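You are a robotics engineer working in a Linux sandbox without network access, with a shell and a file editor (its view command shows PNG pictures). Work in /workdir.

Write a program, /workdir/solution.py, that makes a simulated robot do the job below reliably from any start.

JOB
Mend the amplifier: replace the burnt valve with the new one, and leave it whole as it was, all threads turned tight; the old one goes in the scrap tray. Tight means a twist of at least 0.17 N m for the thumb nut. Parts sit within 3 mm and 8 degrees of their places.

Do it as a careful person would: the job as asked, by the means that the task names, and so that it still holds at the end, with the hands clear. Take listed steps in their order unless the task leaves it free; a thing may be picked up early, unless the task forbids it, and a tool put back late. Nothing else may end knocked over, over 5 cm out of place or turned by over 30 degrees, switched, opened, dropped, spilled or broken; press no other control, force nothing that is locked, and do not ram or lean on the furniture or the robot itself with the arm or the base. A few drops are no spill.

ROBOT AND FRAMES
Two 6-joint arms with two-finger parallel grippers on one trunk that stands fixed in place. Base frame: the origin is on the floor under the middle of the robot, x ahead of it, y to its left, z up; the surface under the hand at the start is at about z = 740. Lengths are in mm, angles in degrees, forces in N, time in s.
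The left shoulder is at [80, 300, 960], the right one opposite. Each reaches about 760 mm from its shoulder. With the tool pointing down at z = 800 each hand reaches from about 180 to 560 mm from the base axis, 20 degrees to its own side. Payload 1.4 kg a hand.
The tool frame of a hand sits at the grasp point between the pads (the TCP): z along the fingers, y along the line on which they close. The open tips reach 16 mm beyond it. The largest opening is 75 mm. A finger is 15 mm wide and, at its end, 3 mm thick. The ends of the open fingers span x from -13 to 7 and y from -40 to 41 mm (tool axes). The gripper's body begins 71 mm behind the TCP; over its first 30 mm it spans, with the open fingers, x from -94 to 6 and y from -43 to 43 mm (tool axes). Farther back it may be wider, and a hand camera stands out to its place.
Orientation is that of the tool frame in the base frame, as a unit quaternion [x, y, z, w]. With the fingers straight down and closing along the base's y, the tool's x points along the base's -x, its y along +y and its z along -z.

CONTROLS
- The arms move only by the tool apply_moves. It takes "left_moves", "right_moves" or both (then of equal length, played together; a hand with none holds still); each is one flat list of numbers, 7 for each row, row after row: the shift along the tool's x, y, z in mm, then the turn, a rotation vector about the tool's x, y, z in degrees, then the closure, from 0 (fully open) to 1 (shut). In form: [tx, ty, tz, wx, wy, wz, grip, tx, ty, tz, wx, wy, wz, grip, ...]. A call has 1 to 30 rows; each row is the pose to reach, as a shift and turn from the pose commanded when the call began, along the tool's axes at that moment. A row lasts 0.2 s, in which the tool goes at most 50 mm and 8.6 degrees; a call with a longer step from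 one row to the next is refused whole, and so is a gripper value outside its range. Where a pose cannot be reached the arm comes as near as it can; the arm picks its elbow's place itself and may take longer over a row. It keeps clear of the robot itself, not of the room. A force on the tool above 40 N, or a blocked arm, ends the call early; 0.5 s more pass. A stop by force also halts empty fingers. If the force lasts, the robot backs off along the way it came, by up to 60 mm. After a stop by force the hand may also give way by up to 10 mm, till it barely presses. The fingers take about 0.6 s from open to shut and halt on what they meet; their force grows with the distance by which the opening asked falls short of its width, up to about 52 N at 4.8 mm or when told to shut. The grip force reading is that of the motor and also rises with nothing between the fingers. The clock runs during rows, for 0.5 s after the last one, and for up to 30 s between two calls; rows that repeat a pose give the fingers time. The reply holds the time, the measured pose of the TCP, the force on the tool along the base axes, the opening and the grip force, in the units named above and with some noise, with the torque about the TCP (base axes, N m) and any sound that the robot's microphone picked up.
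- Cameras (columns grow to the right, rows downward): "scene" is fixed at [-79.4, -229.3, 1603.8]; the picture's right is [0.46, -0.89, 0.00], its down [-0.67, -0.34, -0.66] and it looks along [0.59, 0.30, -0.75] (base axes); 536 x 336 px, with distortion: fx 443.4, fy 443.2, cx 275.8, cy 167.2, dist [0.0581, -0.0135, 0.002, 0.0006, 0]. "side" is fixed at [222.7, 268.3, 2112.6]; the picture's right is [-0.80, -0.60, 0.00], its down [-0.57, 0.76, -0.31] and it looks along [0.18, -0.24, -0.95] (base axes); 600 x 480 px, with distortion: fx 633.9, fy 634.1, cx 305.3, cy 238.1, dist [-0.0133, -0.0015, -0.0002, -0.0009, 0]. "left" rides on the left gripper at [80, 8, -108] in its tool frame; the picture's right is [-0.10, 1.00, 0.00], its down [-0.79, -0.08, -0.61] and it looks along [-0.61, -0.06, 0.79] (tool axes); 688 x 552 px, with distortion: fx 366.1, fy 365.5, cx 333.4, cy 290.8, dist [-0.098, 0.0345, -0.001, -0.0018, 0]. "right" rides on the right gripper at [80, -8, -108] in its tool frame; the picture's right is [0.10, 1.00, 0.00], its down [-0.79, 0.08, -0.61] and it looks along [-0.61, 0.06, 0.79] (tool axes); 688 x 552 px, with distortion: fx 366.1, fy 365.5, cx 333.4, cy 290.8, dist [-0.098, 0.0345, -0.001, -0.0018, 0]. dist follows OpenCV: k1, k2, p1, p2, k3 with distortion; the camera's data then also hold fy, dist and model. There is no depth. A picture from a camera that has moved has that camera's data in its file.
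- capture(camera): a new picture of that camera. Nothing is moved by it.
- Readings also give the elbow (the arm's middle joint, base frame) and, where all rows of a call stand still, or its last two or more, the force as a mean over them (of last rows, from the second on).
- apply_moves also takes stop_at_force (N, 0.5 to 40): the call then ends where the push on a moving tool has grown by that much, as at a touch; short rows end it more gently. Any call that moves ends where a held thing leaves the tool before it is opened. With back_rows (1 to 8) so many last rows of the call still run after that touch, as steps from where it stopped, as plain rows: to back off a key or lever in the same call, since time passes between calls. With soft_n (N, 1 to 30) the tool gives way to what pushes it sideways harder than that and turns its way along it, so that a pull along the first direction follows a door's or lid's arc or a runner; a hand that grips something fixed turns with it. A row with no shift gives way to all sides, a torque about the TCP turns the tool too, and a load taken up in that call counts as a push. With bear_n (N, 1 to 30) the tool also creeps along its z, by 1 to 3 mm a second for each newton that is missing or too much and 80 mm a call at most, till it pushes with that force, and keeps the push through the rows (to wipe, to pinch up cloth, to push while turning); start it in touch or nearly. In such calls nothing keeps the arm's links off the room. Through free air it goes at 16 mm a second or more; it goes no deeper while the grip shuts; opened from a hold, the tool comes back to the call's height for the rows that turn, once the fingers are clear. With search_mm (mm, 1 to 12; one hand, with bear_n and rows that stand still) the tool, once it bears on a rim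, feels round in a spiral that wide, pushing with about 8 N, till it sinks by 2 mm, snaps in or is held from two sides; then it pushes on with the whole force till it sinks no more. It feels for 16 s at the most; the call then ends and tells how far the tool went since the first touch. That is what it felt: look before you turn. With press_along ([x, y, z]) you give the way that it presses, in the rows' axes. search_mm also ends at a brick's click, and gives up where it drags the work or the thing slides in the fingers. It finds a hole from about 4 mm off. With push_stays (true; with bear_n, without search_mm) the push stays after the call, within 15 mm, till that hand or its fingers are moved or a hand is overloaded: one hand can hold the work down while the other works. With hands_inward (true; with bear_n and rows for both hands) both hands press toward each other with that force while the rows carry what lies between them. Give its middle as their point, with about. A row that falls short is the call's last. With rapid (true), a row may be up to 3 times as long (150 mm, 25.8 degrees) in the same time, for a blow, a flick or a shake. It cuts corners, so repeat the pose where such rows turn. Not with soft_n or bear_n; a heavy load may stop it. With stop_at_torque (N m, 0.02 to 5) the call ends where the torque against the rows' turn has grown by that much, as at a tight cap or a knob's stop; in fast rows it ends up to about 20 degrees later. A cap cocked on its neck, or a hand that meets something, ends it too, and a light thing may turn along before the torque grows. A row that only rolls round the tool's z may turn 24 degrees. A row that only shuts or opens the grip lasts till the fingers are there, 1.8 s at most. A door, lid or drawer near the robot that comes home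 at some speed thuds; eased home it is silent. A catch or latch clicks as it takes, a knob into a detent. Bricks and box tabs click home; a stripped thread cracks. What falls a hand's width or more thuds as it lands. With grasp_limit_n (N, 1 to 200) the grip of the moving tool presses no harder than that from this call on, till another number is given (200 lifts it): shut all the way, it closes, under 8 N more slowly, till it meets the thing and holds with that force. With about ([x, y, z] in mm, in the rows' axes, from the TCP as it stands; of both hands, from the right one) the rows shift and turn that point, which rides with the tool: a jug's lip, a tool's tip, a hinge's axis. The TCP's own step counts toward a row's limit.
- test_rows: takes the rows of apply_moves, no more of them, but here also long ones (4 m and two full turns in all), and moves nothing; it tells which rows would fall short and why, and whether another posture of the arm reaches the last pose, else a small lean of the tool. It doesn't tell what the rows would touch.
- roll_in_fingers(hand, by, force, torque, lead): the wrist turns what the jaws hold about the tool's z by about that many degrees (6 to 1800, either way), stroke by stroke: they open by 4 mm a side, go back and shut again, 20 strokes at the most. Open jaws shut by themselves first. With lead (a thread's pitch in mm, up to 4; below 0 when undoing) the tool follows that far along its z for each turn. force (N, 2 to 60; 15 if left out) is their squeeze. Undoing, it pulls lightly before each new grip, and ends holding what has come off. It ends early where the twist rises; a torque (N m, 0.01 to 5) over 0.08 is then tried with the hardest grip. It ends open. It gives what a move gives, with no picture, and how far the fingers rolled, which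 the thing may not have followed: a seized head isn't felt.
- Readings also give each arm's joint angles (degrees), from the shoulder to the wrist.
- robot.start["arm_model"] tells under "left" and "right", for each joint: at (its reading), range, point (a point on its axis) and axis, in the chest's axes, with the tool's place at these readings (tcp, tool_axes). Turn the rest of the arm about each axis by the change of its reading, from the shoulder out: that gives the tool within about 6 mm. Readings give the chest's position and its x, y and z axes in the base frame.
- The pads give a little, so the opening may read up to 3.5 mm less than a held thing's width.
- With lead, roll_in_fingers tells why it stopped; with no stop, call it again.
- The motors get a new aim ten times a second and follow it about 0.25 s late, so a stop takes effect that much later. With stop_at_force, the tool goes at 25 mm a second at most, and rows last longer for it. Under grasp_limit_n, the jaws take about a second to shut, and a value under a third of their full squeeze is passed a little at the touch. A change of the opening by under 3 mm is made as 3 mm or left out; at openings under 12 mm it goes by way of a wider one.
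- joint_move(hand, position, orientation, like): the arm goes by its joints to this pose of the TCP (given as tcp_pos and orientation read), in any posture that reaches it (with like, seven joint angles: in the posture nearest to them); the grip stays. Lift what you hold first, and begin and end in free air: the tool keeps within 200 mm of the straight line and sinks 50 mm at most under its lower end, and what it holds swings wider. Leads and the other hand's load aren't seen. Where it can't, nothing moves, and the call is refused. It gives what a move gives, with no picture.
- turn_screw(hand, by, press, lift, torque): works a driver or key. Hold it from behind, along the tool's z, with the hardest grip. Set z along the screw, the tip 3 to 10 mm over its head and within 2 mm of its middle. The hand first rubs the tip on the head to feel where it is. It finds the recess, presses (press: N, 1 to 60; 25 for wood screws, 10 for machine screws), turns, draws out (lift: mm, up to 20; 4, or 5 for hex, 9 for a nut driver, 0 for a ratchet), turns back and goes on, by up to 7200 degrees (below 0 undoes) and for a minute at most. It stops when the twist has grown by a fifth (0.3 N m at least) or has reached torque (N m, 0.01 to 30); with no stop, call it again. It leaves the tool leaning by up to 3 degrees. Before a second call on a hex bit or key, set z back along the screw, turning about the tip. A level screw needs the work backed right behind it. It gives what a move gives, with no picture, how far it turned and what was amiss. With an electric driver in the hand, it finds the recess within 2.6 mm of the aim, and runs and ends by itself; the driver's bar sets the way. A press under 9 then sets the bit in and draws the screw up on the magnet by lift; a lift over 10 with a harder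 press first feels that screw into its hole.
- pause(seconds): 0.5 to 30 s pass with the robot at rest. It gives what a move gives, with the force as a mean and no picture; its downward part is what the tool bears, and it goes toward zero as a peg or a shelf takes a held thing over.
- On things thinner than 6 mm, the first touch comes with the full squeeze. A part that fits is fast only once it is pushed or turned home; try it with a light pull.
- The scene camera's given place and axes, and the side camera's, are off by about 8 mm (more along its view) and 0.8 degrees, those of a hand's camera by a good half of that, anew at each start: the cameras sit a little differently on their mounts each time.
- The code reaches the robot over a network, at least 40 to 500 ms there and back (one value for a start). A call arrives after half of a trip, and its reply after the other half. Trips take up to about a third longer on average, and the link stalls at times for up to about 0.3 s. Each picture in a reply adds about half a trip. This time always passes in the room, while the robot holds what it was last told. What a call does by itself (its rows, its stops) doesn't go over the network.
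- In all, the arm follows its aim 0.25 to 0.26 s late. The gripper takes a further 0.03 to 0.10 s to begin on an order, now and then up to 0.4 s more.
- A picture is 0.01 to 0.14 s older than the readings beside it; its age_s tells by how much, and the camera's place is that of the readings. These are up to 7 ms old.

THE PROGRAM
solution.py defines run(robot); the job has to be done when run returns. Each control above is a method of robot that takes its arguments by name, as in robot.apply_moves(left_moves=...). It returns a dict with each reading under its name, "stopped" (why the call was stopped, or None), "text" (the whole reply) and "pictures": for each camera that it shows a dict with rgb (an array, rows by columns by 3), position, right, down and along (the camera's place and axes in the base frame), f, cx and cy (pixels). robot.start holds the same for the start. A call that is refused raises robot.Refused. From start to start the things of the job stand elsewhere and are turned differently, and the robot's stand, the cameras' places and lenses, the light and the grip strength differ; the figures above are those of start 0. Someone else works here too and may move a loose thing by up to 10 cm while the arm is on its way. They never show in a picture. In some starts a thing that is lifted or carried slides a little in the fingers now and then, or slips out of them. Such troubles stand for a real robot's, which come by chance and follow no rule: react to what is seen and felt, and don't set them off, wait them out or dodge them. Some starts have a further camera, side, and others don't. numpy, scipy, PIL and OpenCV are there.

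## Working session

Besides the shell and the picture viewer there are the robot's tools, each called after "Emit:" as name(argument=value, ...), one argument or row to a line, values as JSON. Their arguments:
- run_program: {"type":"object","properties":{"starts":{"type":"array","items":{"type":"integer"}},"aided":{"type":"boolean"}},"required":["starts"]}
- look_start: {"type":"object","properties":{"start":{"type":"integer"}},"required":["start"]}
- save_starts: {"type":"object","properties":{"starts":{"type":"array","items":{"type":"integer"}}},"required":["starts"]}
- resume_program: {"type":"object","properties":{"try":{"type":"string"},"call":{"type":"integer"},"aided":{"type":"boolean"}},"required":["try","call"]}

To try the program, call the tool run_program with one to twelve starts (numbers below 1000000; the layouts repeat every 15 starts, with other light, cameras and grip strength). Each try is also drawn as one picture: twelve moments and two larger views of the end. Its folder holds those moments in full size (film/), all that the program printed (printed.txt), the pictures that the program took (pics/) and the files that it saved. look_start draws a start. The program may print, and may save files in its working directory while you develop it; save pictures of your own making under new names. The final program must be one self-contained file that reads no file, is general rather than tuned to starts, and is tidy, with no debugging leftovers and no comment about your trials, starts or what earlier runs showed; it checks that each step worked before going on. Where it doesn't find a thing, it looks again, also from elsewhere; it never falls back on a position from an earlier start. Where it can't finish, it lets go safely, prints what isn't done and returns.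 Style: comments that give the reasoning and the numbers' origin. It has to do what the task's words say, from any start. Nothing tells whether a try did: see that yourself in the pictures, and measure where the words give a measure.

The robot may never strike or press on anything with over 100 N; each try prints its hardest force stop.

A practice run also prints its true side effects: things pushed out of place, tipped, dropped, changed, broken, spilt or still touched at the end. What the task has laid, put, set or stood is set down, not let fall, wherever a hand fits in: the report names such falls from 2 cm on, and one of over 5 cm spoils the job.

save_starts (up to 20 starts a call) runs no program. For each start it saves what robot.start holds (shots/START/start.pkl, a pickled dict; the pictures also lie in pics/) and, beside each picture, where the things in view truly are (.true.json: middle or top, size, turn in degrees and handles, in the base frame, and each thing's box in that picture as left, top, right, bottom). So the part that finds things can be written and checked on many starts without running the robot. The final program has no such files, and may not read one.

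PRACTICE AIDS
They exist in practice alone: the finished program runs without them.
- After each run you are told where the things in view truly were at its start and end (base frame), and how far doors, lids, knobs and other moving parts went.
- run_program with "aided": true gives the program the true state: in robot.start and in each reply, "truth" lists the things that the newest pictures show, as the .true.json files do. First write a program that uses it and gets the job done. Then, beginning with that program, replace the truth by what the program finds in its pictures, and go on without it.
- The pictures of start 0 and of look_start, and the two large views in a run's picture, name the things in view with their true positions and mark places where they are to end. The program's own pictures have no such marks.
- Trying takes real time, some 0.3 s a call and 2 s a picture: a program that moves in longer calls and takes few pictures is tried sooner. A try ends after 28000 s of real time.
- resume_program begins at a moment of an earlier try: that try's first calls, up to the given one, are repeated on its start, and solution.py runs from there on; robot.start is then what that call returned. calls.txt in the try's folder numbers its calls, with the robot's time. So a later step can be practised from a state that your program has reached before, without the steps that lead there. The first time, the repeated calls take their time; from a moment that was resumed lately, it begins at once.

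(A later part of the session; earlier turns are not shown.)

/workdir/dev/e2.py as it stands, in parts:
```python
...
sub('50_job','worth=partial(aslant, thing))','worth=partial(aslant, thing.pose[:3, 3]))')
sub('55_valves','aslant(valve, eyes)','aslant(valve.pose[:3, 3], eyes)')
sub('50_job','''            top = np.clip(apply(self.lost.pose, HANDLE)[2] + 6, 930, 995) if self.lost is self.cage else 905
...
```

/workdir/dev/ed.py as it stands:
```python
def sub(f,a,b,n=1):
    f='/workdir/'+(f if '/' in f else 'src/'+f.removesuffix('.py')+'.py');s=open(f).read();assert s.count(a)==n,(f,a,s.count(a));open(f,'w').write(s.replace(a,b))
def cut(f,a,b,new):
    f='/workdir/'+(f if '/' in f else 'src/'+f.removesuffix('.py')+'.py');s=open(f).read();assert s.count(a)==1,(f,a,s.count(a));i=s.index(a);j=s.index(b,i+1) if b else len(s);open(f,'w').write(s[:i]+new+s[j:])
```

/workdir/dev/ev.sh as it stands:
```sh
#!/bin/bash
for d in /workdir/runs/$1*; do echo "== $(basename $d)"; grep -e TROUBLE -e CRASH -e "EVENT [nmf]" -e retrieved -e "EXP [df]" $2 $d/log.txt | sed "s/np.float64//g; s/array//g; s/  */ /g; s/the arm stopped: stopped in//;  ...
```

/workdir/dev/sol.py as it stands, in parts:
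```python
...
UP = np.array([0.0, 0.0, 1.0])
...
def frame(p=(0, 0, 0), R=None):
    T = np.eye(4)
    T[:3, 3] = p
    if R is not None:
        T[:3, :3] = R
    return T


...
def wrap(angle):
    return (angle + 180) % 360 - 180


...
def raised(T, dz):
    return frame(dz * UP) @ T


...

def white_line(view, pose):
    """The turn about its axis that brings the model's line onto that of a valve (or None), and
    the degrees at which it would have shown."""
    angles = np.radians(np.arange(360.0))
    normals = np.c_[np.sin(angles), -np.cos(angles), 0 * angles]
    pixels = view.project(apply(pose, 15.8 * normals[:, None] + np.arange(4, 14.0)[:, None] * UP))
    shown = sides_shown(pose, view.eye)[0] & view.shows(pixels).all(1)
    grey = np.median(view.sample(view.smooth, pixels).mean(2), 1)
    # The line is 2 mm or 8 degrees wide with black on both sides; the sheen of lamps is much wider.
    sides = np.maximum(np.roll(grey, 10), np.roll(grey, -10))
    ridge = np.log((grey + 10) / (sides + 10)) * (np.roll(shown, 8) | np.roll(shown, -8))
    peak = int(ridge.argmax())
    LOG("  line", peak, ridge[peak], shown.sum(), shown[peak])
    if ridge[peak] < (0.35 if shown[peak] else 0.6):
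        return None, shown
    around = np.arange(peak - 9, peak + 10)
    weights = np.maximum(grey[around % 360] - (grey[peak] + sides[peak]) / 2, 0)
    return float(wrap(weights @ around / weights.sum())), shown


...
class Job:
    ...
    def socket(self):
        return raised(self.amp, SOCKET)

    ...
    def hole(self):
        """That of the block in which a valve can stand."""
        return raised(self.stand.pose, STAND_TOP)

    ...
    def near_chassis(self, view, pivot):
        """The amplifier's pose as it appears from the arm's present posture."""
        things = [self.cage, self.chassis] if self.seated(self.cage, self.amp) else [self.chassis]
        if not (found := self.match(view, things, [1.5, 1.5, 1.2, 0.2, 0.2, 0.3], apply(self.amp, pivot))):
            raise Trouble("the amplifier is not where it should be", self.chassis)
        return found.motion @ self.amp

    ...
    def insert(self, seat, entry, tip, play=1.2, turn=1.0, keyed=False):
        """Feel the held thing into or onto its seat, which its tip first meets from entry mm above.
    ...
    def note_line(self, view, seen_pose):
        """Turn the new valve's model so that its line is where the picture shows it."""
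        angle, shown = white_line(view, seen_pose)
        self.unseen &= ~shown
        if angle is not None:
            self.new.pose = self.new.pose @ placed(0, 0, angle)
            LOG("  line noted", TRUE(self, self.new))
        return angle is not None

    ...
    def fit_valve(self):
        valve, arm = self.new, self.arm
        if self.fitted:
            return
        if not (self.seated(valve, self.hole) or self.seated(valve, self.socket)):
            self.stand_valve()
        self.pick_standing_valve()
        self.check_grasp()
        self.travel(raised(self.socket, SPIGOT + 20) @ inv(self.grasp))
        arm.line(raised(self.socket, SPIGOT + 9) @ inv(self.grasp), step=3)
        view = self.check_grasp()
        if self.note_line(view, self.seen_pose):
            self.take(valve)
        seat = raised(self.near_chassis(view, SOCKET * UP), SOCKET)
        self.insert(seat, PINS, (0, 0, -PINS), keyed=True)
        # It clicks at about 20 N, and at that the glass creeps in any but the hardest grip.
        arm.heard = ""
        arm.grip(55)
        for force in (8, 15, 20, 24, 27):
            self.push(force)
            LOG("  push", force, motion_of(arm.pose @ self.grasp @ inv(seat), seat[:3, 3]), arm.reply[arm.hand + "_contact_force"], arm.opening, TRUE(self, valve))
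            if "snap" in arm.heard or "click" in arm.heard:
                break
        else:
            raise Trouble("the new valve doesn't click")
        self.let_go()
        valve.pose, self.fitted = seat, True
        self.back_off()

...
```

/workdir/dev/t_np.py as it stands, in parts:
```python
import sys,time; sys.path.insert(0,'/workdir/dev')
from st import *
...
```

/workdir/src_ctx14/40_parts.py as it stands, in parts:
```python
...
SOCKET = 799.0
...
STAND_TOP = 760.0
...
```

```bash
cd /workdir; python3 - <<'EOF'
import sys
sys.path.insert(0,'/workdir/dev')
from ed import *
sub('50_job','return raised(self.amp, SOCKET)','return self.amp @ frame(SOCKET * UP)')
sub('50_job','return raised(self.stand.pose, STAND_TOP)','return self.stand.pose @ frame(STAND_TOP * UP)')
sub('55_valves','seat = raised(self.near_chassis(view, SOCKET * UP), SOCKET)','seat = self.near_chassis(view, SOCKET * UP) @ frame(SOCKET * UP)')
sub('50_job','''def white_line(view, pose):''','''def white_line(view, pose, known):''')
sub('50_job','''    if ridge[peak] < (0.35 if shown[peak] else 0.6):
''','''    # It takes a plainer sign where the base is seen edge on, or away from a line that is already known.
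    if ridge[peak] < (0.6 if not shown[peak] or known and abs(wrap(peak)) > 12 else 0.35):
''')
sub('55_valves','''white_line(view, seen_pose)''','''white_line(view, seen_pose, known=self.held is self.new)''')
EOF
grep -n "\[:2, 3\]\|\[:3, 3\]" src/5*.py src/6*.py src/8*.py | grep -i "amp\b\|cage\|chassis\|room\|stand\|tray" | cut -c1-210; cat src/40_parts.py | sed -n 60,141p
```

```text
src/50_job.py:435:        LOG("  amp again", found, self.amp[:2, 3])
src/50_job.py:436:        if found and norm(found[:2] - self.amp[:2, 3]) > 6:
src/50_job.py:667:        self.arm = min(self.arms.values(), key=lambda arm: norm(shoulder(arm.hand)[:2] - self.amp[:2, 3]))
src/50_job.py:698:                out = bearing(self.amp[:2, 3] - shoulder(arm.hand)[:2])
src/55_valves.py:81:        found = self.match(self.check_grasp(), [self.stand], [1.5, 1.5, 0.8, 0.2, 0.2, 1], self.hole[:3, 3])
src/60_nuts.py:333:        LOG("  cage place", apply(inv(self.amp), place[:3, 3]), wrap(bearing(place[:2, 0]) - bearing(self.amp[:2, 0])))
             axle=(VALVE_MIDDLE, UP), spheres=[((0, 0, -5), 10)] + [((0, 0, z), 15.5) for z in (9, 27, 45, 63)])
MODELS = {
    "chassis": dict(solids=CHASSIS + INSIDE, middle=(0, 0, 830), step=2.5, least=0.15),
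    "cage": dict(solids=CAGE + SLOTS, middle=(0, 0, 880), step=3.0, least=0.25, tallest=128, weight=2.85,
                 widths=(6, 13), opening=32, axle=(HANDLE, (1, 0, 0)),
                 spheres=[(c, 14) for c in itertools.product(np.linspace(-103, 103, 8), (-20, 20), (808, 843, 880))]),
    "nut": dict(solids=NUT, middle=NUT_HEAD, step=1.5, least=0.19, tallest=25, weight=0.3, widths=(10, 28), opening=36,
                axle=(NUT_HEAD, UP), spheres=[((0, 0, 9), 12)]),
    "new valve": dict(solids=NEW_VALVE, **VALVE),
    "burnt valve": dict(solids=BURNT_VALVE, **VALVE),
    "stand": dict(solids=STAND, middle=(0, 0, STAND_TOP), step=2.0, least=0.15),
    "tray": dict(solids=TRAY, middle=(0, 0, TRAY_RIM), step=3.0),
}


class Thing(Body):
    """A body that the arm has to keep clear of."""

    def __init__(self, name, pose=None):
        self.name = name
        self.__dict__.update(MODELS[name])
        super().__init__(self.solids, pose, self.step)
        self.edge_points = np.vstack([np.empty((0, 3))] + [points for points, _ in self.fixed_edges])

    def boxes(self):
        sizes = [s if len(s) == 6 else (s[0] - s[2], s[0] + s[2], s[1] - s[2], s[1] + s[2], s[3], s[4])
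                 for _, s in self.solids]
        return [(self.pose, s) for s in sizes if s[5] - s[4] > 3]

    def load(self, grasp):
        """Its spheres in the tool frame; grasp is its pose there."""
        return [(apply(grasp, centre), radius) for centre, radius in self.spheres]

    def balls(self):
        """The centres and the radii of its spheres."""
        return [np.array(part) for part in zip(*self.spheres)]

    def fills(self, opening):
        return self.widths[0] < opening < self.widths[1]

    def rest_height(self, R):
        """Of its middle over what it lies on, in one or many attitudes."""
        return (R[..., 2, :] @ (self.middle - self.edge_points).T).max(-1)

    def inner_points(self):
        centres, radii = self.balls()
        return np.vstack([centres + 0.4 * radii[:, None] * way for way in np.r_[np.eye(3), -np.eye(3)]])

    def is_level(self, pose):
        """Is it tilted so as it rests on something flat?"""
        return abs(between(pose[:3, 2], UP) - 90 * ("valve" in self.name)) < 5

    def attitudes(self):
        """How a round thing may lie after a fall."""
        return [rot(z=yaw) @ rot(y=tilt) for tilt in range(0, 181, 15) for yaw in np.linspace(
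            0, 360, 1 + int(24 * np.sin(np.radians(tilt))) * (1 + (tilt == 90)), endpoint=False)]

    def room(self, poses, obstacles):
        """Its gap to the obstacles in each of the poses."""
        centres, radii = self.balls()
        points = centres @ poses[..., :3, :3].swapaxes(-1, -2) + poses[..., None, :3, 3]
        return (distance(points, obstacles) - radii).min(-1)


def lying(x, y, yaw):
    """A valve on the table, its dome toward yaw.  The base is wider than the glass, so the dome is lower."""
    return frame((x, y, TABLE + 15.3), rot(z=yaw) @ rot(y=91.4)) @ frame(-VALVE_MIDDLE)


# Places on the table (in the amplifier's frame) to look at, the likeliest first; and the table's
# extent, up to the leaflet that stands behind the amplifier.
TABLE_SPOTS = [(-200, -80), (-230, 80), (-40, -130), (-300, -150), (-130, -220), (110, -170), (-330, 30), (-190, 160),
               (200, -40), (0, 150)]
TABLE_TOP = (-396, 420, -303, 200)

# How a thing is sought on the table: its pose at a place, its footprint and height, the turns that
# differ, and its colour (by brightness, red over green, green over blue, each less that of the wood).
SOUGHT = {
    "new valve": (lying, (-32, 36, -14, 14), 15, range(0, 360, 6), lambda light, red, yellow: red + yellow < -0.5),
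    "stand": (placed, (-28, 28, -28, 28), 15, range(0, 90, 8),
              lambda light, red, yellow: (red < -0.1) & (yellow - red > 0.08) & (light > 0)),
}
```

```bash
cd /workdir; python3 build.py; python3 dev/lint.py; cat > dev/pk.py <<'EOF'
"""pecks per insertion, by step"""
import sys,glob,re
for f in sorted(glob.glob('/workdir/runs/%s*/log.txt'%sys.argv[1])):
    out=[];n=0;step=None
    for l in open(f):
        if ' peck ' in l: n+=1
        elif n and ('STEP' in l or 'TROUBLE' in l or 'lower' in l or 'push' in l): out.append('%s:%d%s'%(step,n,'!'*('TROUBLE' in l)));n=0
        if 'STEP' in l: step=l.split()[3]
    print(f.split('/')[3],*out)
EOF
python3 dev/pk.py 05[589]
```

```text
undefined KEEP in __init__
unused globals set()
attr? __dict__ 944
attr? append 1667
unused attrs set()
long lines []
055_start108 3:1 8:1 11:1 12:1 13:1
055_start109 3:14! 3:2 8:2 11:1 12:1 13:1
055_start111 3:1 8:1 11:1 12:1 13:1
055_start112 3:1 8:4 11:1 12:2 13:1
055_start113 3:7 8:2 11:1 12:1 13:2
055_start114 3:1 8:2 11:2 12:1 13:3
058_start205 3:1 8:2 11:1 12:1 13:1
058_start206 3:9 8:1 11:1 12:1 13:1
058_start207 3:1 8:1 11:1 12:1 13:1
058_start208 3:2 8:1 11:1 12:1 13:2
058_start209 3:2 8:1 11:1 12:1 13:1
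058_start210 3:6 8:1 11:1 12:1 13:1
059_start211 3:1 8:2 8:1 11:1 12:1 13:1
059_start212 3:4 8:2 11:2 12:1 13:1
059_start213 3:1 8:3 11:1 11:1 12:1 13:2
059_start214 3:1 8:4 11:1 12:1 13:1
059_start215 3:1 8:14! 8:2 8:10 11:1 12:1 13:1
059_start216 3:2 8:1 11:1 12:1 13:1
```

Emit:
run_program(
  starts=[217,218,219,228,229,230],
  aided=true,
)

```text
start 217: the program ran to its end; ended at 1694 s after 641 calls; force stops 0; side effects: none; picture: runs/060_start217/film.png
truly, at the start (base frame, mm): valve cage middle [425.0, -170.0, 860.0], turned -135.0 degrees; preamp valve middle [467.0, -128.0, 821.0], turned -135.0 degrees; new valve middle [408.0, -69.0, 755.0], turned -117.0 degrees; rectifier valve middle [383.0, -213.0, 826.0], turned -135.0 degrees; thumb nut middle [496.0, -99.0, 897.0], turned -135.0 degrees; thumb nut middle [354.0, -242.0, 897.0], turned -135.0 degrees; burnt valve middle [425.0, -170.0, 831.0], turned -135.0 degrees; amp scrap top [608.0, 20.0, 744.0], turned 18.0 degrees; amplifier chassis middle [448.0, -193.0, 822.0], turned -135.0 degrees; amplifier tone knob middle [352.0, -180.0, 775.0], turned to -135.0 degrees (shut -135.0, open 135.0); red bar magnet middle [319.0, -401.0, 752.0], turned -135.0 degrees; brass base plate middle [270.0, -352.0, 760.0], turned -135.0 degrees; blue bar magnet middle [349.0, -431.0, 752.0], turned -135.0 degrees; amplifier volume knob middle [386.0, -146.0, 775.0], turned to -135.0 degrees (shut -135.0, open 135.0); bass pickup cover middle [395.0, -482.0, 750.0], turned -135.0 degrees; leaflet middle [739.0, -352.0, 873.0], turned -143.0 degrees
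truly, at the end (base frame, mm): valve cage middle [424.0, -171.0, 860.0], turned -135.0 degrees; preamp valve middle [467.0, -128.0, 821.0], turned -135.0 degrees; new valve middle [425.0, -170.0, 831.0], turned -134.0 degrees; rectifier valve middle [383.0, -213.0, 826.0], turned -135.0 degrees; thumb nut middle [496.0, -99.0, 897.0], turned -169.0 degrees; thumb nut middle [354.0, -242.0, 897.0], turned -92.0 degrees; burnt valve middle [626.0, 40.0, 759.0], turned -160.0 degrees; amp scrap top [608.0, 20.0, 744.0], turned 18.0 degrees; brass base plate middle [270.0, -352.0, 760.0], turned -135.0 degrees; amplifier tone knob middle [352.0, -180.0, 775.0], turned to -135.0 degrees (shut -135.0, open 135.0); red bar magnet middle [319.0, -401.0, 752.0], turned -135.0 degrees; amplifier chassis middle [448.0, -193.0, 822.0], turned -135.0 degrees; amplifier volume knob middle [386.0, -146.0, 775.0], turned to -135.0 degrees (shut -135.0, open 135.0); blue bar magnet middle [349.0, -431.0, 752.0], turned -135.0 degrees; bass pickup cover middle [395.0, -482.0, 750.0], turned -135.0 degrees; black bobbin middle [80.0, -524.0, 746.0], turned -135.0 degrees
truly, parts that move: amplifier tone knob turns from -135 (shut) to 135 (open) degrees: -135 at the start, -135 to -135 on the way, -135 at the end; amplifier volume knob turns from -135 (shut) to 135 (open) degrees: -135 at the start, -135 to -135 on the way, -135 at the end
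standing the new valve: the arm stopped: stopped in row 6 (right hand): the held thing left the tool; the commanded pose is now the measured one
a nut is tight at 0.43 N m
a nut is tight at 0.37 N m
The amplifier is mended.

start 218: the program ran to its end; ended at 1645 s after 662 calls; force stops 0; side effects: none; picture: runs/060_start218/film.png
truly, at the start (base frame, mm): valve cage middle [425.0, -170.0, 860.0], turned -135.0 degrees; preamp valve middle [467.0, -128.0, 821.0], turned -135.0 degrees; new valve middle [504.0, 4.0, 755.0], turned -35.0 degrees; rectifier valve middle [383.0, -213.0, 826.0], turned -135.0 degrees; thumb nut middle [496.0, -99.0, 897.0], turned -135.0 degrees; thumb nut middle [354.0, -242.0, 897.0], turned -135.0 degrees; burnt valve middle [425.0, -170.0, 831.0], turned -135.0 degrees; amp scrap top [654.0, -72.0, 744.0], turned -120.0 degrees; amplifier chassis middle [448.0, -193.0, 822.0], turned -135.0 degrees; amplifier tone knob middle [352.0, -180.0, 775.0], turned to -135.0 degrees (shut -135.0, open 135.0); red bar magnet middle [319.0, -401.0, 752.0], turned -135.0 degrees; amplifier volume knob middle [386.0, -146.0, 775.0], turned to -135.0 degrees (shut -135.0, open 135.0); brass base plate middle [270.0, -352.0, 760.0], turned -135.0 degrees; blue bar magnet middle [349.0, -431.0, 752.0], turned -135.0 degrees; bass pickup cover middle [395.0, -482.0, 750.0], turned -135.0 degrees; cream bobbin middle [163.0, -441.0, 746.0], turned -135.0 degrees
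truly, at the end (base frame, mm): valve cage middle [424.0, -171.0, 860.0], turned -135.0 degrees; preamp valve middle [467.0, -128.0, 821.0], turned -135.0 degrees; new valve middle [425.0, -170.0, 831.0], turned -134.0 degrees; rectifier valve middle [383.0, -213.0, 826.0], turned -135.0 degrees; thumb nut middle [496.0, -99.0, 897.0], turned -165.0 degrees; thumb nut middle [354.0, -242.0, 897.0], turned -76.0 degrees; burnt valve middle [674.0, -65.0, 759.0], turned 53.0 degrees; amp scrap top [654.0, -72.0, 744.0], turned -120.0 degrees; amplifier tone knob middle [352.0, -180.0, 775.0], turned to -135.0 degrees (shut -135.0, open 135.0); brass base plate middle [270.0, -352.0, 760.0], turned -135.0 degrees; red bar magnet middle [319.0, -401.0, 752.0], turned -135.0 degrees; amplifier chassis middle [448.0, -193.0, 822.0], turned -135.0 degrees; amplifier volume knob middle [386.0, -146.0, 775.0], turned to -135.0 degrees (shut -135.0, open 135.0); blue bar magnet middle [349.0, -431.0, 752.0], turned -135.0 degrees; bass pickup cover middle [395.0, -482.0, 750.0], turned -135.0 degrees; cream bobbin middle [163.0, -441.0, 746.0], turned -135.0 degrees
truly, parts that move: amplifier tone knob turns from -135 (shut) to 135 (open) degrees: -135 at the start, -135 to -135 on the way, -135 at the end; amplifier volume knob turns from -135 (shut) to 135 (open) degrees: -135 at the start, -135 to -135 on the way, -135 at the end
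a nut is tight at 0.47 N m
a nut is tight at 0.31 N m
The amplifier is mended.

start 219: the program ran to its end; ended at 1548 s after 573 calls; force stops 0; side effects: none; picture: runs/060_start219/film.png
truly, at the start (base frame, mm): valve cage middle [425.0, -241.0, 860.0], turned -135.0 degrees; preamp valve middle [467.0, -199.0, 821.0], turned -135.0 degrees; new valve middle [457.0, -106.0, 755.0], turned -107.0 degrees; rectifier valve middle [383.0, -284.0, 826.0], turned -135.0 degrees; thumb nut middle [496.0, -170.0, 897.0], turned -135.0 degrees; thumb nut middle [354.0, -313.0, 897.0], turned -135.0 degrees; burnt valve middle [425.0, -241.0, 831.0], turned -135.0 degrees; amp scrap top [643.0, -157.0, 744.0], turned -124.0 degrees; cream bobbin middle [163.0, -511.0, 746.0], turned -135.0 degrees; black bobbin middle [80.0, -595.0, 746.0], turned -135.0 degrees; blue bar magnet middle [349.0, -501.0, 752.0], turned -135.0 degrees; red bar magnet middle [319.0, -472.0, 752.0], turned -135.0 degrees; bass pickup cover middle [395.0, -553.0, 750.0], turned -135.0 degrees; brass base plate middle [270.0, -423.0, 760.0], turned -135.0 degrees; leaflet middle [434.0, -802.0, 873.0], turned -135.0 degrees; amplifier tone knob middle [352.0, -250.0, 775.0], turned to -135.0 degrees (shut -135.0, open 135.0)
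truly, at the end (base frame, mm): valve cage middle [424.0, -241.0, 860.0], turned -135.0 degrees; preamp valve middle [467.0, -199.0, 821.0], turned -135.0 degrees; new valve middle [425.0, -241.0, 831.0], turned -136.0 degrees; rectifier valve middle [383.0, -284.0, 826.0], turned -135.0 degrees; thumb nut middle [496.0, -170.0, 897.0], turned -168.0 degrees; thumb nut middle [354.0, -313.0, 897.0], turned 106.0 degrees; burnt valve middle [651.0, -159.0, 759.0], turned 34.0 degrees; amp scrap top [643.0, -157.0, 744.0], turned -124.0 degrees; amplifier tone knob middle [352.0, -250.0, 775.0], turned to -135.0 degrees (shut -135.0, open 135.0); amplifier volume knob middle [386.0, -216.0, 775.0], turned to -135.0 degrees (shut -135.0, open 135.0); amplifier chassis middle [448.0, -264.0, 822.0], turned -135.0 degrees; brass base plate middle [270.0, -423.0, 760.0], turned -135.0 degrees; red bar magnet middle [319.0, -472.0, 752.0], turned -135.0 degrees; blue bar magnet middle [349.0, -501.0, 752.0], turned -135.0 degrees; cream bobbin middle [163.0, -511.0, 746.0], turned -135.0 degrees; bass pickup cover middle [395.0, -553.0, 750.0], turned -135.0 degrees
truly, parts that move: amplifier tone knob turns from -135 (shut) to 135 (open) degrees: -135 at the start, -135 to -135 on the way, -135 at the end; amplifier volume knob turns from -135 (shut) to 135 (open) degrees: -135 at the start, -135 to -135 on the way, -135 at the end
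taking off a nut: the arm stopped: stopped in row 8 (right hand): the held thing left the tool; the commanded pose is now the measured one
taking off the cage: the arm stopped: stopped in row 7 (right hand): the held thing left the tool; the commanded pose is now the measured one
a nut is tight at 0.36 N m
a nut is tight at 0.40 N m
The amplifier is mended.

start 228: the program ran to its end; ended at 1470 s after 592 calls; force stops 0; side effects: none; picture: runs/060_start228/film.png
truly, at the start (base frame, mm): valve cage middle [471.0, 130.0, 860.0], turned -90.0 degrees; preamp valve middle [471.0, 190.0, 821.0], turned -90.0 degrees; new valve middle [363.0, 336.0, 755.0], turned -65.0 degrees; rectifier valve middle [471.0, 70.0, 826.0], turned -90.0 degrees; thumb nut middle [471.0, 231.0, 897.0], turned -90.0 degrees; thumb nut middle [471.0, 29.0, 897.0], turned -90.0 degrees; burnt valve middle [471.0, 130.0, 831.0], turned -90.0 degrees; amp scrap top [587.0, 348.0, 744.0], turned -104.0 degrees; cream bobbin middle [477.0, -246.0, 746.0], turned -90.0 degrees; black bobbin middle [477.0, -364.0, 746.0], turned -90.0 degrees; amplifier volume knob middle [426.0, 120.0, 775.0], turned to -135.0 degrees (shut -135.0, open 135.0); amplifier chassis middle [503.0, 130.0, 822.0], turned -90.0 degrees; scrap tray middle [587.0, 348.0, 753.0], turned -104.0 degrees; brass base plate middle [490.0, -108.0, 760.0], turned -90.0 degrees; amplifier tone knob middle [426.0, 72.0, 775.0], turned to -135.0 degrees (shut -135.0, open 135.0); red bar magnet middle [559.0, -108.0, 752.0], turned -90.0 degrees
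truly, at the end (base frame, mm): valve cage middle [470.0, 130.0, 860.0], turned -90.0 degrees; preamp valve middle [471.0, 190.0, 821.0], turned -90.0 degrees; new valve middle [471.0, 130.0, 831.0], turned -90.0 degrees; rectifier valve middle [471.0, 70.0, 826.0], turned -90.0 degrees; thumb nut middle [471.0, 231.0, 897.0], turned -50.0 degrees; thumb nut middle [471.0, 29.0, 897.0], turned -130.0 degrees; burnt valve middle [598.0, 344.0, 759.0], turned -97.0 degrees; amp scrap top [587.0, 348.0, 744.0], turned -104.0 degrees; cream bobbin middle [477.0, -246.0, 746.0], turned -90.0 degrees; black bobbin middle [477.0, -364.0, 746.0], turned -90.0 degrees; amplifier volume knob middle [426.0, 120.0, 775.0], turned to -135.0 degrees (shut -135.0, open 135.0); brass base plate middle [490.0, -108.0, 760.0], turned -90.0 degrees; amplifier chassis middle [503.0, 130.0, 822.0], turned -90.0 degrees; amplifier tone knob middle [426.0, 72.0, 775.0], turned to -135.0 degrees (shut -135.0, open 135.0); red bar magnet middle [559.0, -108.0, 752.0], turned -90.0 degrees; scrap tray middle [587.0, 348.0, 753.0], turned -104.0 degrees
truly, parts that move: amplifier volume knob turns from -135 (shut) to 135 (open) degrees: -135 at the start, -135 to -135 on the way, -135 at the end; amplifier tone knob turns from -135 (shut) to 135 (open) degrees: -135 at the start, -135 to -135 on the way, -135 at the end
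a nut is tight at 0.29 N m
a nut is tight at 0.37 N m
The amplifier is mended.

start 229: the program ran to its end; ended at 1541 s after 595 calls; force stops 0; side effects: none; picture: runs/060_start229/film.png
truly, at the start (base frame, mm): valve cage middle [471.0, 230.0, 860.0], turned -90.0 degrees; preamp valve middle [471.0, 290.0, 821.0], turned -90.0 degrees; new valve middle [394.0, 358.0, 755.0], turned 175.0 degrees; rectifier valve middle [471.0, 170.0, 826.0], turned -90.0 degrees; thumb nut middle [471.0, 331.0, 897.0], turned -90.0 degrees; thumb nut middle [471.0, 129.0, 897.0], turned -90.0 degrees; burnt valve middle [471.0, 230.0, 831.0], turned -90.0 degrees; amp scrap top [545.0, 430.0, 744.0], turned -93.0 degrees; black bobbin middle [477.0, -264.0, 746.0], turned -90.0 degrees; cream bobbin middle [477.0, -146.0, 746.0], turned -90.0 degrees; brass base plate middle [490.0, -8.0, 760.0], turned -90.0 degrees; red bar magnet middle [559.0, -8.0, 752.0], turned -90.0 degrees; blue bar magnet middle [601.0, -8.0, 752.0], turned -90.0 degrees; bass pickup cover middle [670.0, -12.0, 750.0], turned -90.0 degrees; scrap tray middle [545.0, 430.0, 753.0], turned -93.0 degrees; amplifier volume knob middle [426.0, 220.0, 775.0], turned to -135.0 degrees (shut -135.0, open 135.0)
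truly, at the end (base frame, mm): valve cage middle [470.0, 230.0, 860.0], turned -90.0 degrees; preamp valve middle [471.0, 290.0, 821.0], turned -90.0 degrees; new valve middle [471.0, 230.0, 831.0], turned -90.0 degrees; rectifier valve middle [471.0, 170.0, 826.0], turned -90.0 degrees; thumb nut middle [471.0, 331.0, 897.0], turned 168.0 degrees; thumb nut middle [471.0, 129.0, 897.0], turned -131.0 degrees; burnt valve middle [546.0, 413.0, 759.0], turned 80.0 degrees; amp scrap top [545.0, 430.0, 744.0], turned -93.0 degrees; amplifier volume knob middle [426.0, 220.0, 775.0], turned to -135.0 degrees (shut -135.0, open 135.0); black bobbin middle [477.0, -264.0, 746.0], turned -90.0 degrees; amplifier tone knob middle [426.0, 172.0, 775.0], turned to -135.0 degrees (shut -135.0, open 135.0); amplifier chassis middle [503.0, 230.0, 822.0], turned -90.0 degrees; cream bobbin middle [477.0, -146.0, 746.0], turned -90.0 degrees; scrap tray middle [545.0, 430.0, 753.0], turned -93.0 degrees; brass base plate middle [490.0, -8.0, 760.0], turned -90.0 degrees; red bar magnet middle [559.0, -8.0, 752.0], turned -90.0 degrees
truly, parts that move: amplifier volume knob turns from -135 (shut) to 135 (open) degrees: -135 at the start, -135 to -135 on the way, -135 at the end; amplifier tone knob turns from -135 (shut) to 135 (open) degrees: -135 at the start, -135 to -135 on the way, -135 at the end
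a nut is tight at 0.46 N m
a nut is tight at 0.49 N m
The amplifier is mended.

start 230: the program ran to its end; ended at 1536 s after 612 calls; force stops 0; side effects: none; picture: runs/060_start230/film.png
truly, at the start (base frame, mm): valve cage middle [471.0, 130.0, 860.0], turned -90.0 degrees; preamp valve middle [471.0, 190.0, 821.0], turned -90.0 degrees; new valve middle [397.0, 322.0, 755.0], turned 149.0 degrees; rectifier valve middle [471.0, 70.0, 826.0], turned -90.0 degrees; thumb nut middle [471.0, 231.0, 897.0], turned -90.0 degrees; thumb nut middle [471.0, 29.0, 897.0], turned -90.0 degrees; burnt valve middle [471.0, 130.0, 831.0], turned -90.0 degrees; amp scrap top [608.0, 340.0, 744.0], turned -99.0 degrees; cream bobbin middle [477.0, -246.0, 746.0], turned -90.0 degrees; black bobbin middle [477.0, -364.0, 746.0], turned -90.0 degrees; amplifier volume knob middle [426.0, 120.0, 775.0], turned to -135.0 degrees (shut -135.0, open 135.0); amplifier chassis middle [503.0, 130.0, 822.0], turned -90.0 degrees; brass base plate middle [490.0, -108.0, 760.0], turned -90.0 degrees; scrap tray middle [608.0, 340.0, 753.0], turned -99.0 degrees; amplifier tone knob middle [426.0, 72.0, 775.0], turned to -135.0 degrees (shut -135.0, open 135.0); red bar magnet middle [559.0, -108.0, 752.0], turned -90.0 degrees
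truly, at the end (base frame, mm): valve cage middle [470.0, 130.0, 860.0], turned -90.0 degrees; preamp valve middle [471.0, 190.0, 821.0], turned -90.0 degrees; new valve middle [471.0, 130.0, 831.0], turned -89.0 degrees; rectifier valve middle [471.0, 70.0, 826.0], turned -90.0 degrees; thumb nut middle [471.0, 231.0, 897.0], turned -51.0 degrees; thumb nut middle [471.0, 29.0, 897.0], turned -61.0 degrees; burnt valve middle [623.0, 337.0, 759.0], turned 91.0 degrees; amp scrap top [608.0, 340.0, 744.0], turned -99.0 degrees; cream bobbin middle [477.0, -246.0, 746.0], turned -90.0 degrees; black bobbin middle [477.0, -364.0, 746.0], turned -90.0 degrees; amplifier volume knob middle [426.0, 120.0, 775.0], turned to -135.0 degrees (shut -135.0, open 135.0); brass base plate middle [490.0, -108.0, 760.0], turned -90.0 degrees; amplifier chassis middle [503.0, 130.0, 822.0], turned -90.0 degrees; amplifier tone knob middle [426.0, 72.0, 775.0], turned to -135.0 degrees (shut -135.0, open 135.0); red bar magnet middle [559.0, -108.0, 752.0], turned -90.0 degrees; blue bar magnet middle [601.0, -108.0, 752.0], turned -90.0 degrees
truly, parts that move: amplifier volume knob turns from -135 (shut) to 135 (open) degrees: -135 at the start, -135 to -135 on the way, -135 at the end; amplifier tone knob turns from -135 (shut) to 135 (open) degrees: -135 at the start, -135 to -135 on the way, -135 at the end
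a nut is tight at 0.29 N m
a nut is tight at 0.31 N m
The amplifier is mended.
```

```bash
cd /workdir; python3 dev/pk.py 060; sh dev/ev.sh 060 | grep -v "retrieved nut"; for r in 058_start206 058_start210 055_start113; do echo $r; sed -n '/STEP 3/,/STEP 4/p' runs/$r/log.txt | grep "peck\|match stand\|truth\|lower" | tail -13 | cut -c1-150; done
```

```text
060_start217 3:1 8:1 11:1 12:1 13:2
060_start218 3:7 8:1 11:1 12:1 13:1
060_start219 3:1 8:1 11:1 12:1 13:1
060_start228 3:1 8:1 11:1 12:2 13:1
060_start229 3:1 8:1 11:1 12:1 13:2
060_start230 3:1 8:1 11:1 12:1 13:1
== 060_start217
[46 113s] TROUBLE  row 6 (right hand): the held thing left the tool [stand_valve, pick_lying_valve, lay_out_valve, fetch, rise, line, follow, run_joints, send]
[55 133s] retrieved new valve [-56.25 -89.89 755.51] off [-0.2 0.7 -0.5] z 755 tilt 93/91.0 yaw -116/146
[277 784s] EVENT nut at [467.4 30.9 747. ] tilt 0
== 060_start218
== 060_start219
[123 353s] EVENT nut at [ 356.5 -161.2 747. ] tilt 0
[123 353s] TROUBLE  row 8 (right hand): the held thing left the tool [remove_nut, park_nut, put_down, set_down, carry_nut, travel, travel, run_joints, send]
[234 696s] TROUBLE  row 7 (right hand): the held thing left the tool [park_cage, carry_cage, line, follow, run_joints, send]
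[245 718s] retrieved cage [ -0.24 1.28 883.08] off [-1.4 1.8 -3.1] z 860 tilt 0/3.3 yaw -135/-134
== 060_start228
[264 704s] EVENT nut at [348.9 4.7 747. ] tilt 0
== 060_start229
== 060_start230
058_start206
[90 193s]   truth off [ 1.  -1.3 -1.1] z 783 tilt 91/91.5 yaw 63/-45
[94 203s]   truth off [-0.4  0.5 -0.5] z 810 tilt 1/0.5 yaw -177/-30
[94 203s]   match stand (0.61, 93, array([-0.81, -1.67,  0.24,  0.05,  0.02, -0.37]), 3.0)
[98 210s]   peck [0. 0.] [-0.06 -0.59 14.73] [-0.27 -0.83 10.34] [0.14 0.13 9.17] off [-1.  -0.8  1.6] z 803 tilt 1/0.4 yaw -176/-30
[104 220s]   peck [-1.41  0.85] [-1.4   0.39 14.84] [-0.72  1.04 11.18] [-0.52  1.72  9.61] off [-1.1 -0.7  1.2] z 803 tilt 0/0.8 yaw -177/-30
[112 233s]   peck [ 1.28 -0.96] [ 0.47 -1.73 15.05] [ 0.51 -1.65 10.42] [ 1.01 -1.24  9.35] off [-0.4 -0.   1.4] z 803 tilt 1/0.8 yaw -177/-31
[120 246s]   peck [-2.4  0.6] [-1.74  1.02 12.85] [-1.39  0.96 10.69] [-1.42  1.22  9.16] off [-0.4  0.   1.6] z 803 tilt 0/0.9 yaw -177/-30
[127 258s]   peck [ 1.77 -0.32] [ 1.94  0.13 14.39] [ 2.81  1.03 10.68] [3.24 1.81 9.38] off [-0.7 -0.1  1.4] z 803 tilt 1/0.7 yaw -178/-31
[131 265s]   peck [ 2.01 -1.4 ] [ 2.12 -0.98 14.22] [ 2.95  0.32 10.96] [3.51 0.66 8.87] off [-1.2  0.1  1.9] z 803 tilt 0/0.5 yaw -177/-30
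[139 278s]   peck [ 1.88 -2.26] [ 1.46 -2.28 13.08] [ 1.66 -1.79 10.9 ] [ 2.02 -1.37  9.43] off [-0.7 -0.6  1.3] z 803 tilt 0/0.8 yaw -178/-30
[147 291s]   peck [-3.45  0.84] [-3.07  0.76 12.87] [-2.95  0.91 11.08] [-3.28  1.78  9.32] off [-0.  -0.9  1.5] z 803 tilt 1/0.6 yaw -177/-30
[155 304s]   peck [ 0.93 -0.2 ] [ 0.77 -0.04 16.73] [ 1.7   0.84 10.59] [0.09 0.31 1.01] off [-0.5  0.1  0.8] z 794 tilt 1/0.6 yaw -177/-30
[156 306s]   lower [ 0.26  0.49 -1.39 -0.1   0.49  0.3 ] [-0.5, -0.3, 4.8] off [-0.5  0.   1.2] z 792 tilt 1/0.5 yaw -177/-30
058_start210
[49 112s]   truth off [ 0.6  0.2 -1.1] z 781 tilt 91/90.7 yaw 141/43
[52 117s]   truth off [ 0.6 -1.2 -0.4] z 785 tilt 92/91.3 yaw -162/39
[56 125s]   lower [-0.5  -0.67 -0.14 -0.27  0.17  0.01] [1.2, 1.2, 6.5] off [ 0.2 -1.2 -0.1] z 755 tilt 92/91.5 yaw -161/39
[72 152s]   truth off [ 1.  -0.6 -0.8] z 782 tilt 93/91.5 yaw -142/-55
[76 162s]   truth off [ 0.  -0.1 -1.5] z 813 tilt 1/0.2 yaw 128/-31
[76 162s]   match stand (0.68, 95, array([-0.51, -0.62, -0.05, -0.02,  0.  , -0.19]), 1.4)
[83 173s]   peck [0. 0.] [ 0.58  0.77 17.67] [ 2.24  2.36 11.94] [ 2.36  2.79 10.9 ] off [-0.2  0.4  0.2] z 803 tilt 2/1.0 yaw 128/-30
[91 185s]   peck [-0.66 -0.63] [-0.25 -1.29 12.57] [ 1.97  0.88 11.9 ] [ 1.99  0.82 10.77] off [ 0.2 -0.1  0.3] z 803 tilt 1/0.6 yaw 129/-30
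[99 198s]   peck [-1.53 -1.25] [-0.79 -1.41 12.76] [ 1.58  0.93 11.88] [ 1.61  0.89 10.64] off [-0.5  0.9  0.4] z 803 tilt 1/0.6 yaw 129/-30
[107 210s]   peck [-2.22 -1.43] [-1.46 -1.17 13.19] [ 0.67  0.93 11.79] [ 1.25  1.03 10.37] off [-0.9  1.   0.7] z 803 tilt 1/1.1 yaw 128/-30
[115 223s]   peck [-2.89 -1.6 ] [-2.45 -1.87 13.04] [-0.68 -0.1  11.77] [-0.77  0.11 10.78] off [-0.3  0.4  0.3] z 803 tilt 1/0.3 yaw 129/-30
[121 232s]   peck [-0.59 -3.06] [-0.84 -2.67 13.97] [ 1.07 -0.85 11.37] [ 0.08 -0.7   0.93] off [ 0.1  0.7 -0.9] z 792 tilt 2/0.9 yaw 128/-30
[122 234s]   lower [-0.02 -0.81  0.37  0.6  -0.62  0.12] [-2.4, -0.8, 5.2] off [ 0.1  0.7 -0.3] z 792 tilt 2/0.9 yaw 128/-30
055_start113
[56 122s]   truth off [-2.5  0.4 -1.1] z 781 tilt 93/91.3 yaw 62/-116
[59 128s]   lower [-3.13 -1.92 -1.15 -0.43  0.56  0.04] [-0.9, -1.3, 5.5] off [-1.  -0.4  1.7] z 756 tilt 93/91.1 yaw 62/-116
[72 147s]   truth off [-0.4 -1.3 -0.7] z 781 tilt 93/91.4 yaw 70/-41
[76 157s]   truth off [-0.4 -0.2 -0.4] z 812 tilt 2/0.3 yaw 171/-32
[76 157s]   match stand (0.7, 89, array([-1.01,  0.42, -0.27, -0.02,  0.01,  0.27]), 1.9)
[82 168s]   peck [0. 0.] [-0.22 -0.08 15.81] [ 1.9   1.9  11.34] [ 1.82  2.17 10.04] off [-0.4  0.1  1.2] z 803 tilt 2/0.6 yaw 171/-31
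[86 176s]   peck [-0.85 -0.79] [-0.73 -0.4  13.77] [ 1.27  1.48 11.06] [ 2.36 -0.09  9.69] off [-1.4  1.3  1.6] z 803 tilt 2/1.2 yaw 171/-31
[90 183s]   peck [-1.56 -1.23] [-1.37 -1.44 13.62] [ 0.53  0.36 11.08] [0.32 0.69 9.95] off [-0.7  0.6  1.3] z 803 tilt 2/0.8 yaw 171/-31
[98 196s]   peck [-2.79 -0.96] [-2.27 -1.2  12.89] [ 0.76  1.74 11.12] [0.77 2.06 9.95] off [-1.   0.1  1.3] z 803 tilt 1/1.0 yaw 172/-31
[104 206s]   peck [-3.64 -1.55] [-3.35 -1.61 13.85] [-1.88 -1.43 11.24] [-1.3  -1.62  9.97] off [-1.5  0.6  1.3] z 803 tilt 1/1.5 yaw 171/-32
[110 217s]   peck [-3.37 -0.55] [-3.38 -0.28 16.16] [-2.32  0.45 11.17] [-2.03  0.7   9.99] off [-1.1  0.7  1.3] z 803 tilt 2/1.2 yaw 171/-32
[116 227s]   peck [-0.55 -2.32] [-0.08 -2.35 14.17] [ 1.44 -0.96 10.51] [ 0.25 -1.65  1.3 ] off [-0.9 -0.2  1. ] z 794 tilt 2/0.5 yaw 171/-31
[117 228s]   lower [ 0.12 -1.74 -0.33  0.29 -0.38  0.19] [-1.1, 0.0, 4.2] off [-0.8 -0.1  0.6] z 792 tilt 2/0.5 yaw 171/-31
```

```bash
cd /workdir; for r in 060_start228 060_start230; do echo $r; grep -B9 "PRINT a nut is tight" runs/$r/log.txt | grep "down\|PRINT" | awk '{ $6=""; print }' | sed 's/\[ *-*[0-9.]* *-*[0-9.]* *-*[0-9.]* *\]//g' | cut -c1-120; done
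```

```text
060_start228
[488 1207s] down -28 40   22.9 0.0 off  z 897 tilt 0/0.1 yaw -4/-90
[489 1208s] down -36 40   22.9 0.0 off  z 897 tilt 0/0.1 yaw -12/-90
[490 1210s] down -44 40   22.9 0.01 off  z 897 tilt 0/0.1 yaw -20/-90
[491 1211s] down -52 40   22.9 -0.01 off  z 897 tilt 0/0.1 yaw -28/-90
[492 1212s] down -60 40   22.9 0.01 off  z 897 tilt 0/0.1 yaw -36/-90
[496 1224s] down -28 40   22.6 0.18 off  z 897 tilt 0/0.1 yaw -122/-90
[497 1225s] down -36 42   22.6 0.29 off  z 897 tilt 0/0.1 yaw -130/-90
[500 1229s] PRINT a nut  tight at 0.29 N m
[576 1431s] down -90 40   21.8 0.06 off  z 897 tilt 0/0.1 yaw -98/-90
[580 1444s] down -58 40   22.2 0.04 off  z 897 tilt 0/0.1 yaw 114/-90
[581 1446s] down -66 40   22.2 0.02 off  z 897 tilt 0/0.1 yaw 105/-90
[582 1447s] down -74 40   22.2 -0.02 off  z 897 tilt 0/0.1 yaw 97/-90
[583 1449s] down -82 40   22.2 0.03 off  z 897 tilt 0/0.1 yaw 89/-90
[584 1450s] down -90 40   22.2 0.03 off  z 897 tilt 0/0.1 yaw 81/-90
[588 1463s] down -58 40   22.9 0.37 off  z 897 tilt 0/0.1 yaw -50/-90
[591 1467s] PRINT a nut  tight at 0.37 N m
060_start230
[501 1264s] down -23 40   22.0 0.02 off  z 897 tilt 0/0.2 yaw 49/-90
[502 1265s] down -31 40   22.0 0.0 off  z 897 tilt 0/0.2 yaw 42/-90
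[503 1266s] down -39 40   22.0 0.01 off  z 897 tilt 0/0.2 yaw 33/-90
[504 1268s] down -47 40   22.0 0.04 off  z 897 tilt 0/0.2 yaw 26/-90
[505 1269s] down -55 40   22.0 -0.01 off  z 897 tilt 0/0.2 yaw 18/-90
[509 1280s] down -23 40   22.0 0.24 off  z 897 tilt 0/0.2 yaw -54/-90
[510 1281s] down -31 42   22.0 0.29 off  z 897 tilt 0/0.2 yaw -61/-90
[513 1285s] PRINT a nut  tight at 0.29 N m
[596 1496s] down -90 40   22.0 0.01 off  z 897 tilt 0/0.2 yaw -99/-90
[600 1510s] down -58 40   22.0 0.01 off  z 897 tilt 0/0.2 yaw 114/-90
[601 1511s] down -66 40   22.0 -0.01 off  z 897 tilt 0/0.2 yaw 105/-90
[602 1512s] down -74 40   22.0 0.0 off  z 897 tilt 0/0.2 yaw 97/-90
[603 1514s] down -82 40   22.0 0.02 off  z 897 tilt 0/0.2 yaw 89/-90
[604 1515s] down -90 40   22.0 0.03 off  z 897 tilt 0/0.2 yaw 81/-90
[608 1529s] down -58 40   22.8 0.31 off  z 897 tilt 0/0.2 yaw -51/-90
[611 1533s] PRINT a nut  tight at 0.31 N m
```

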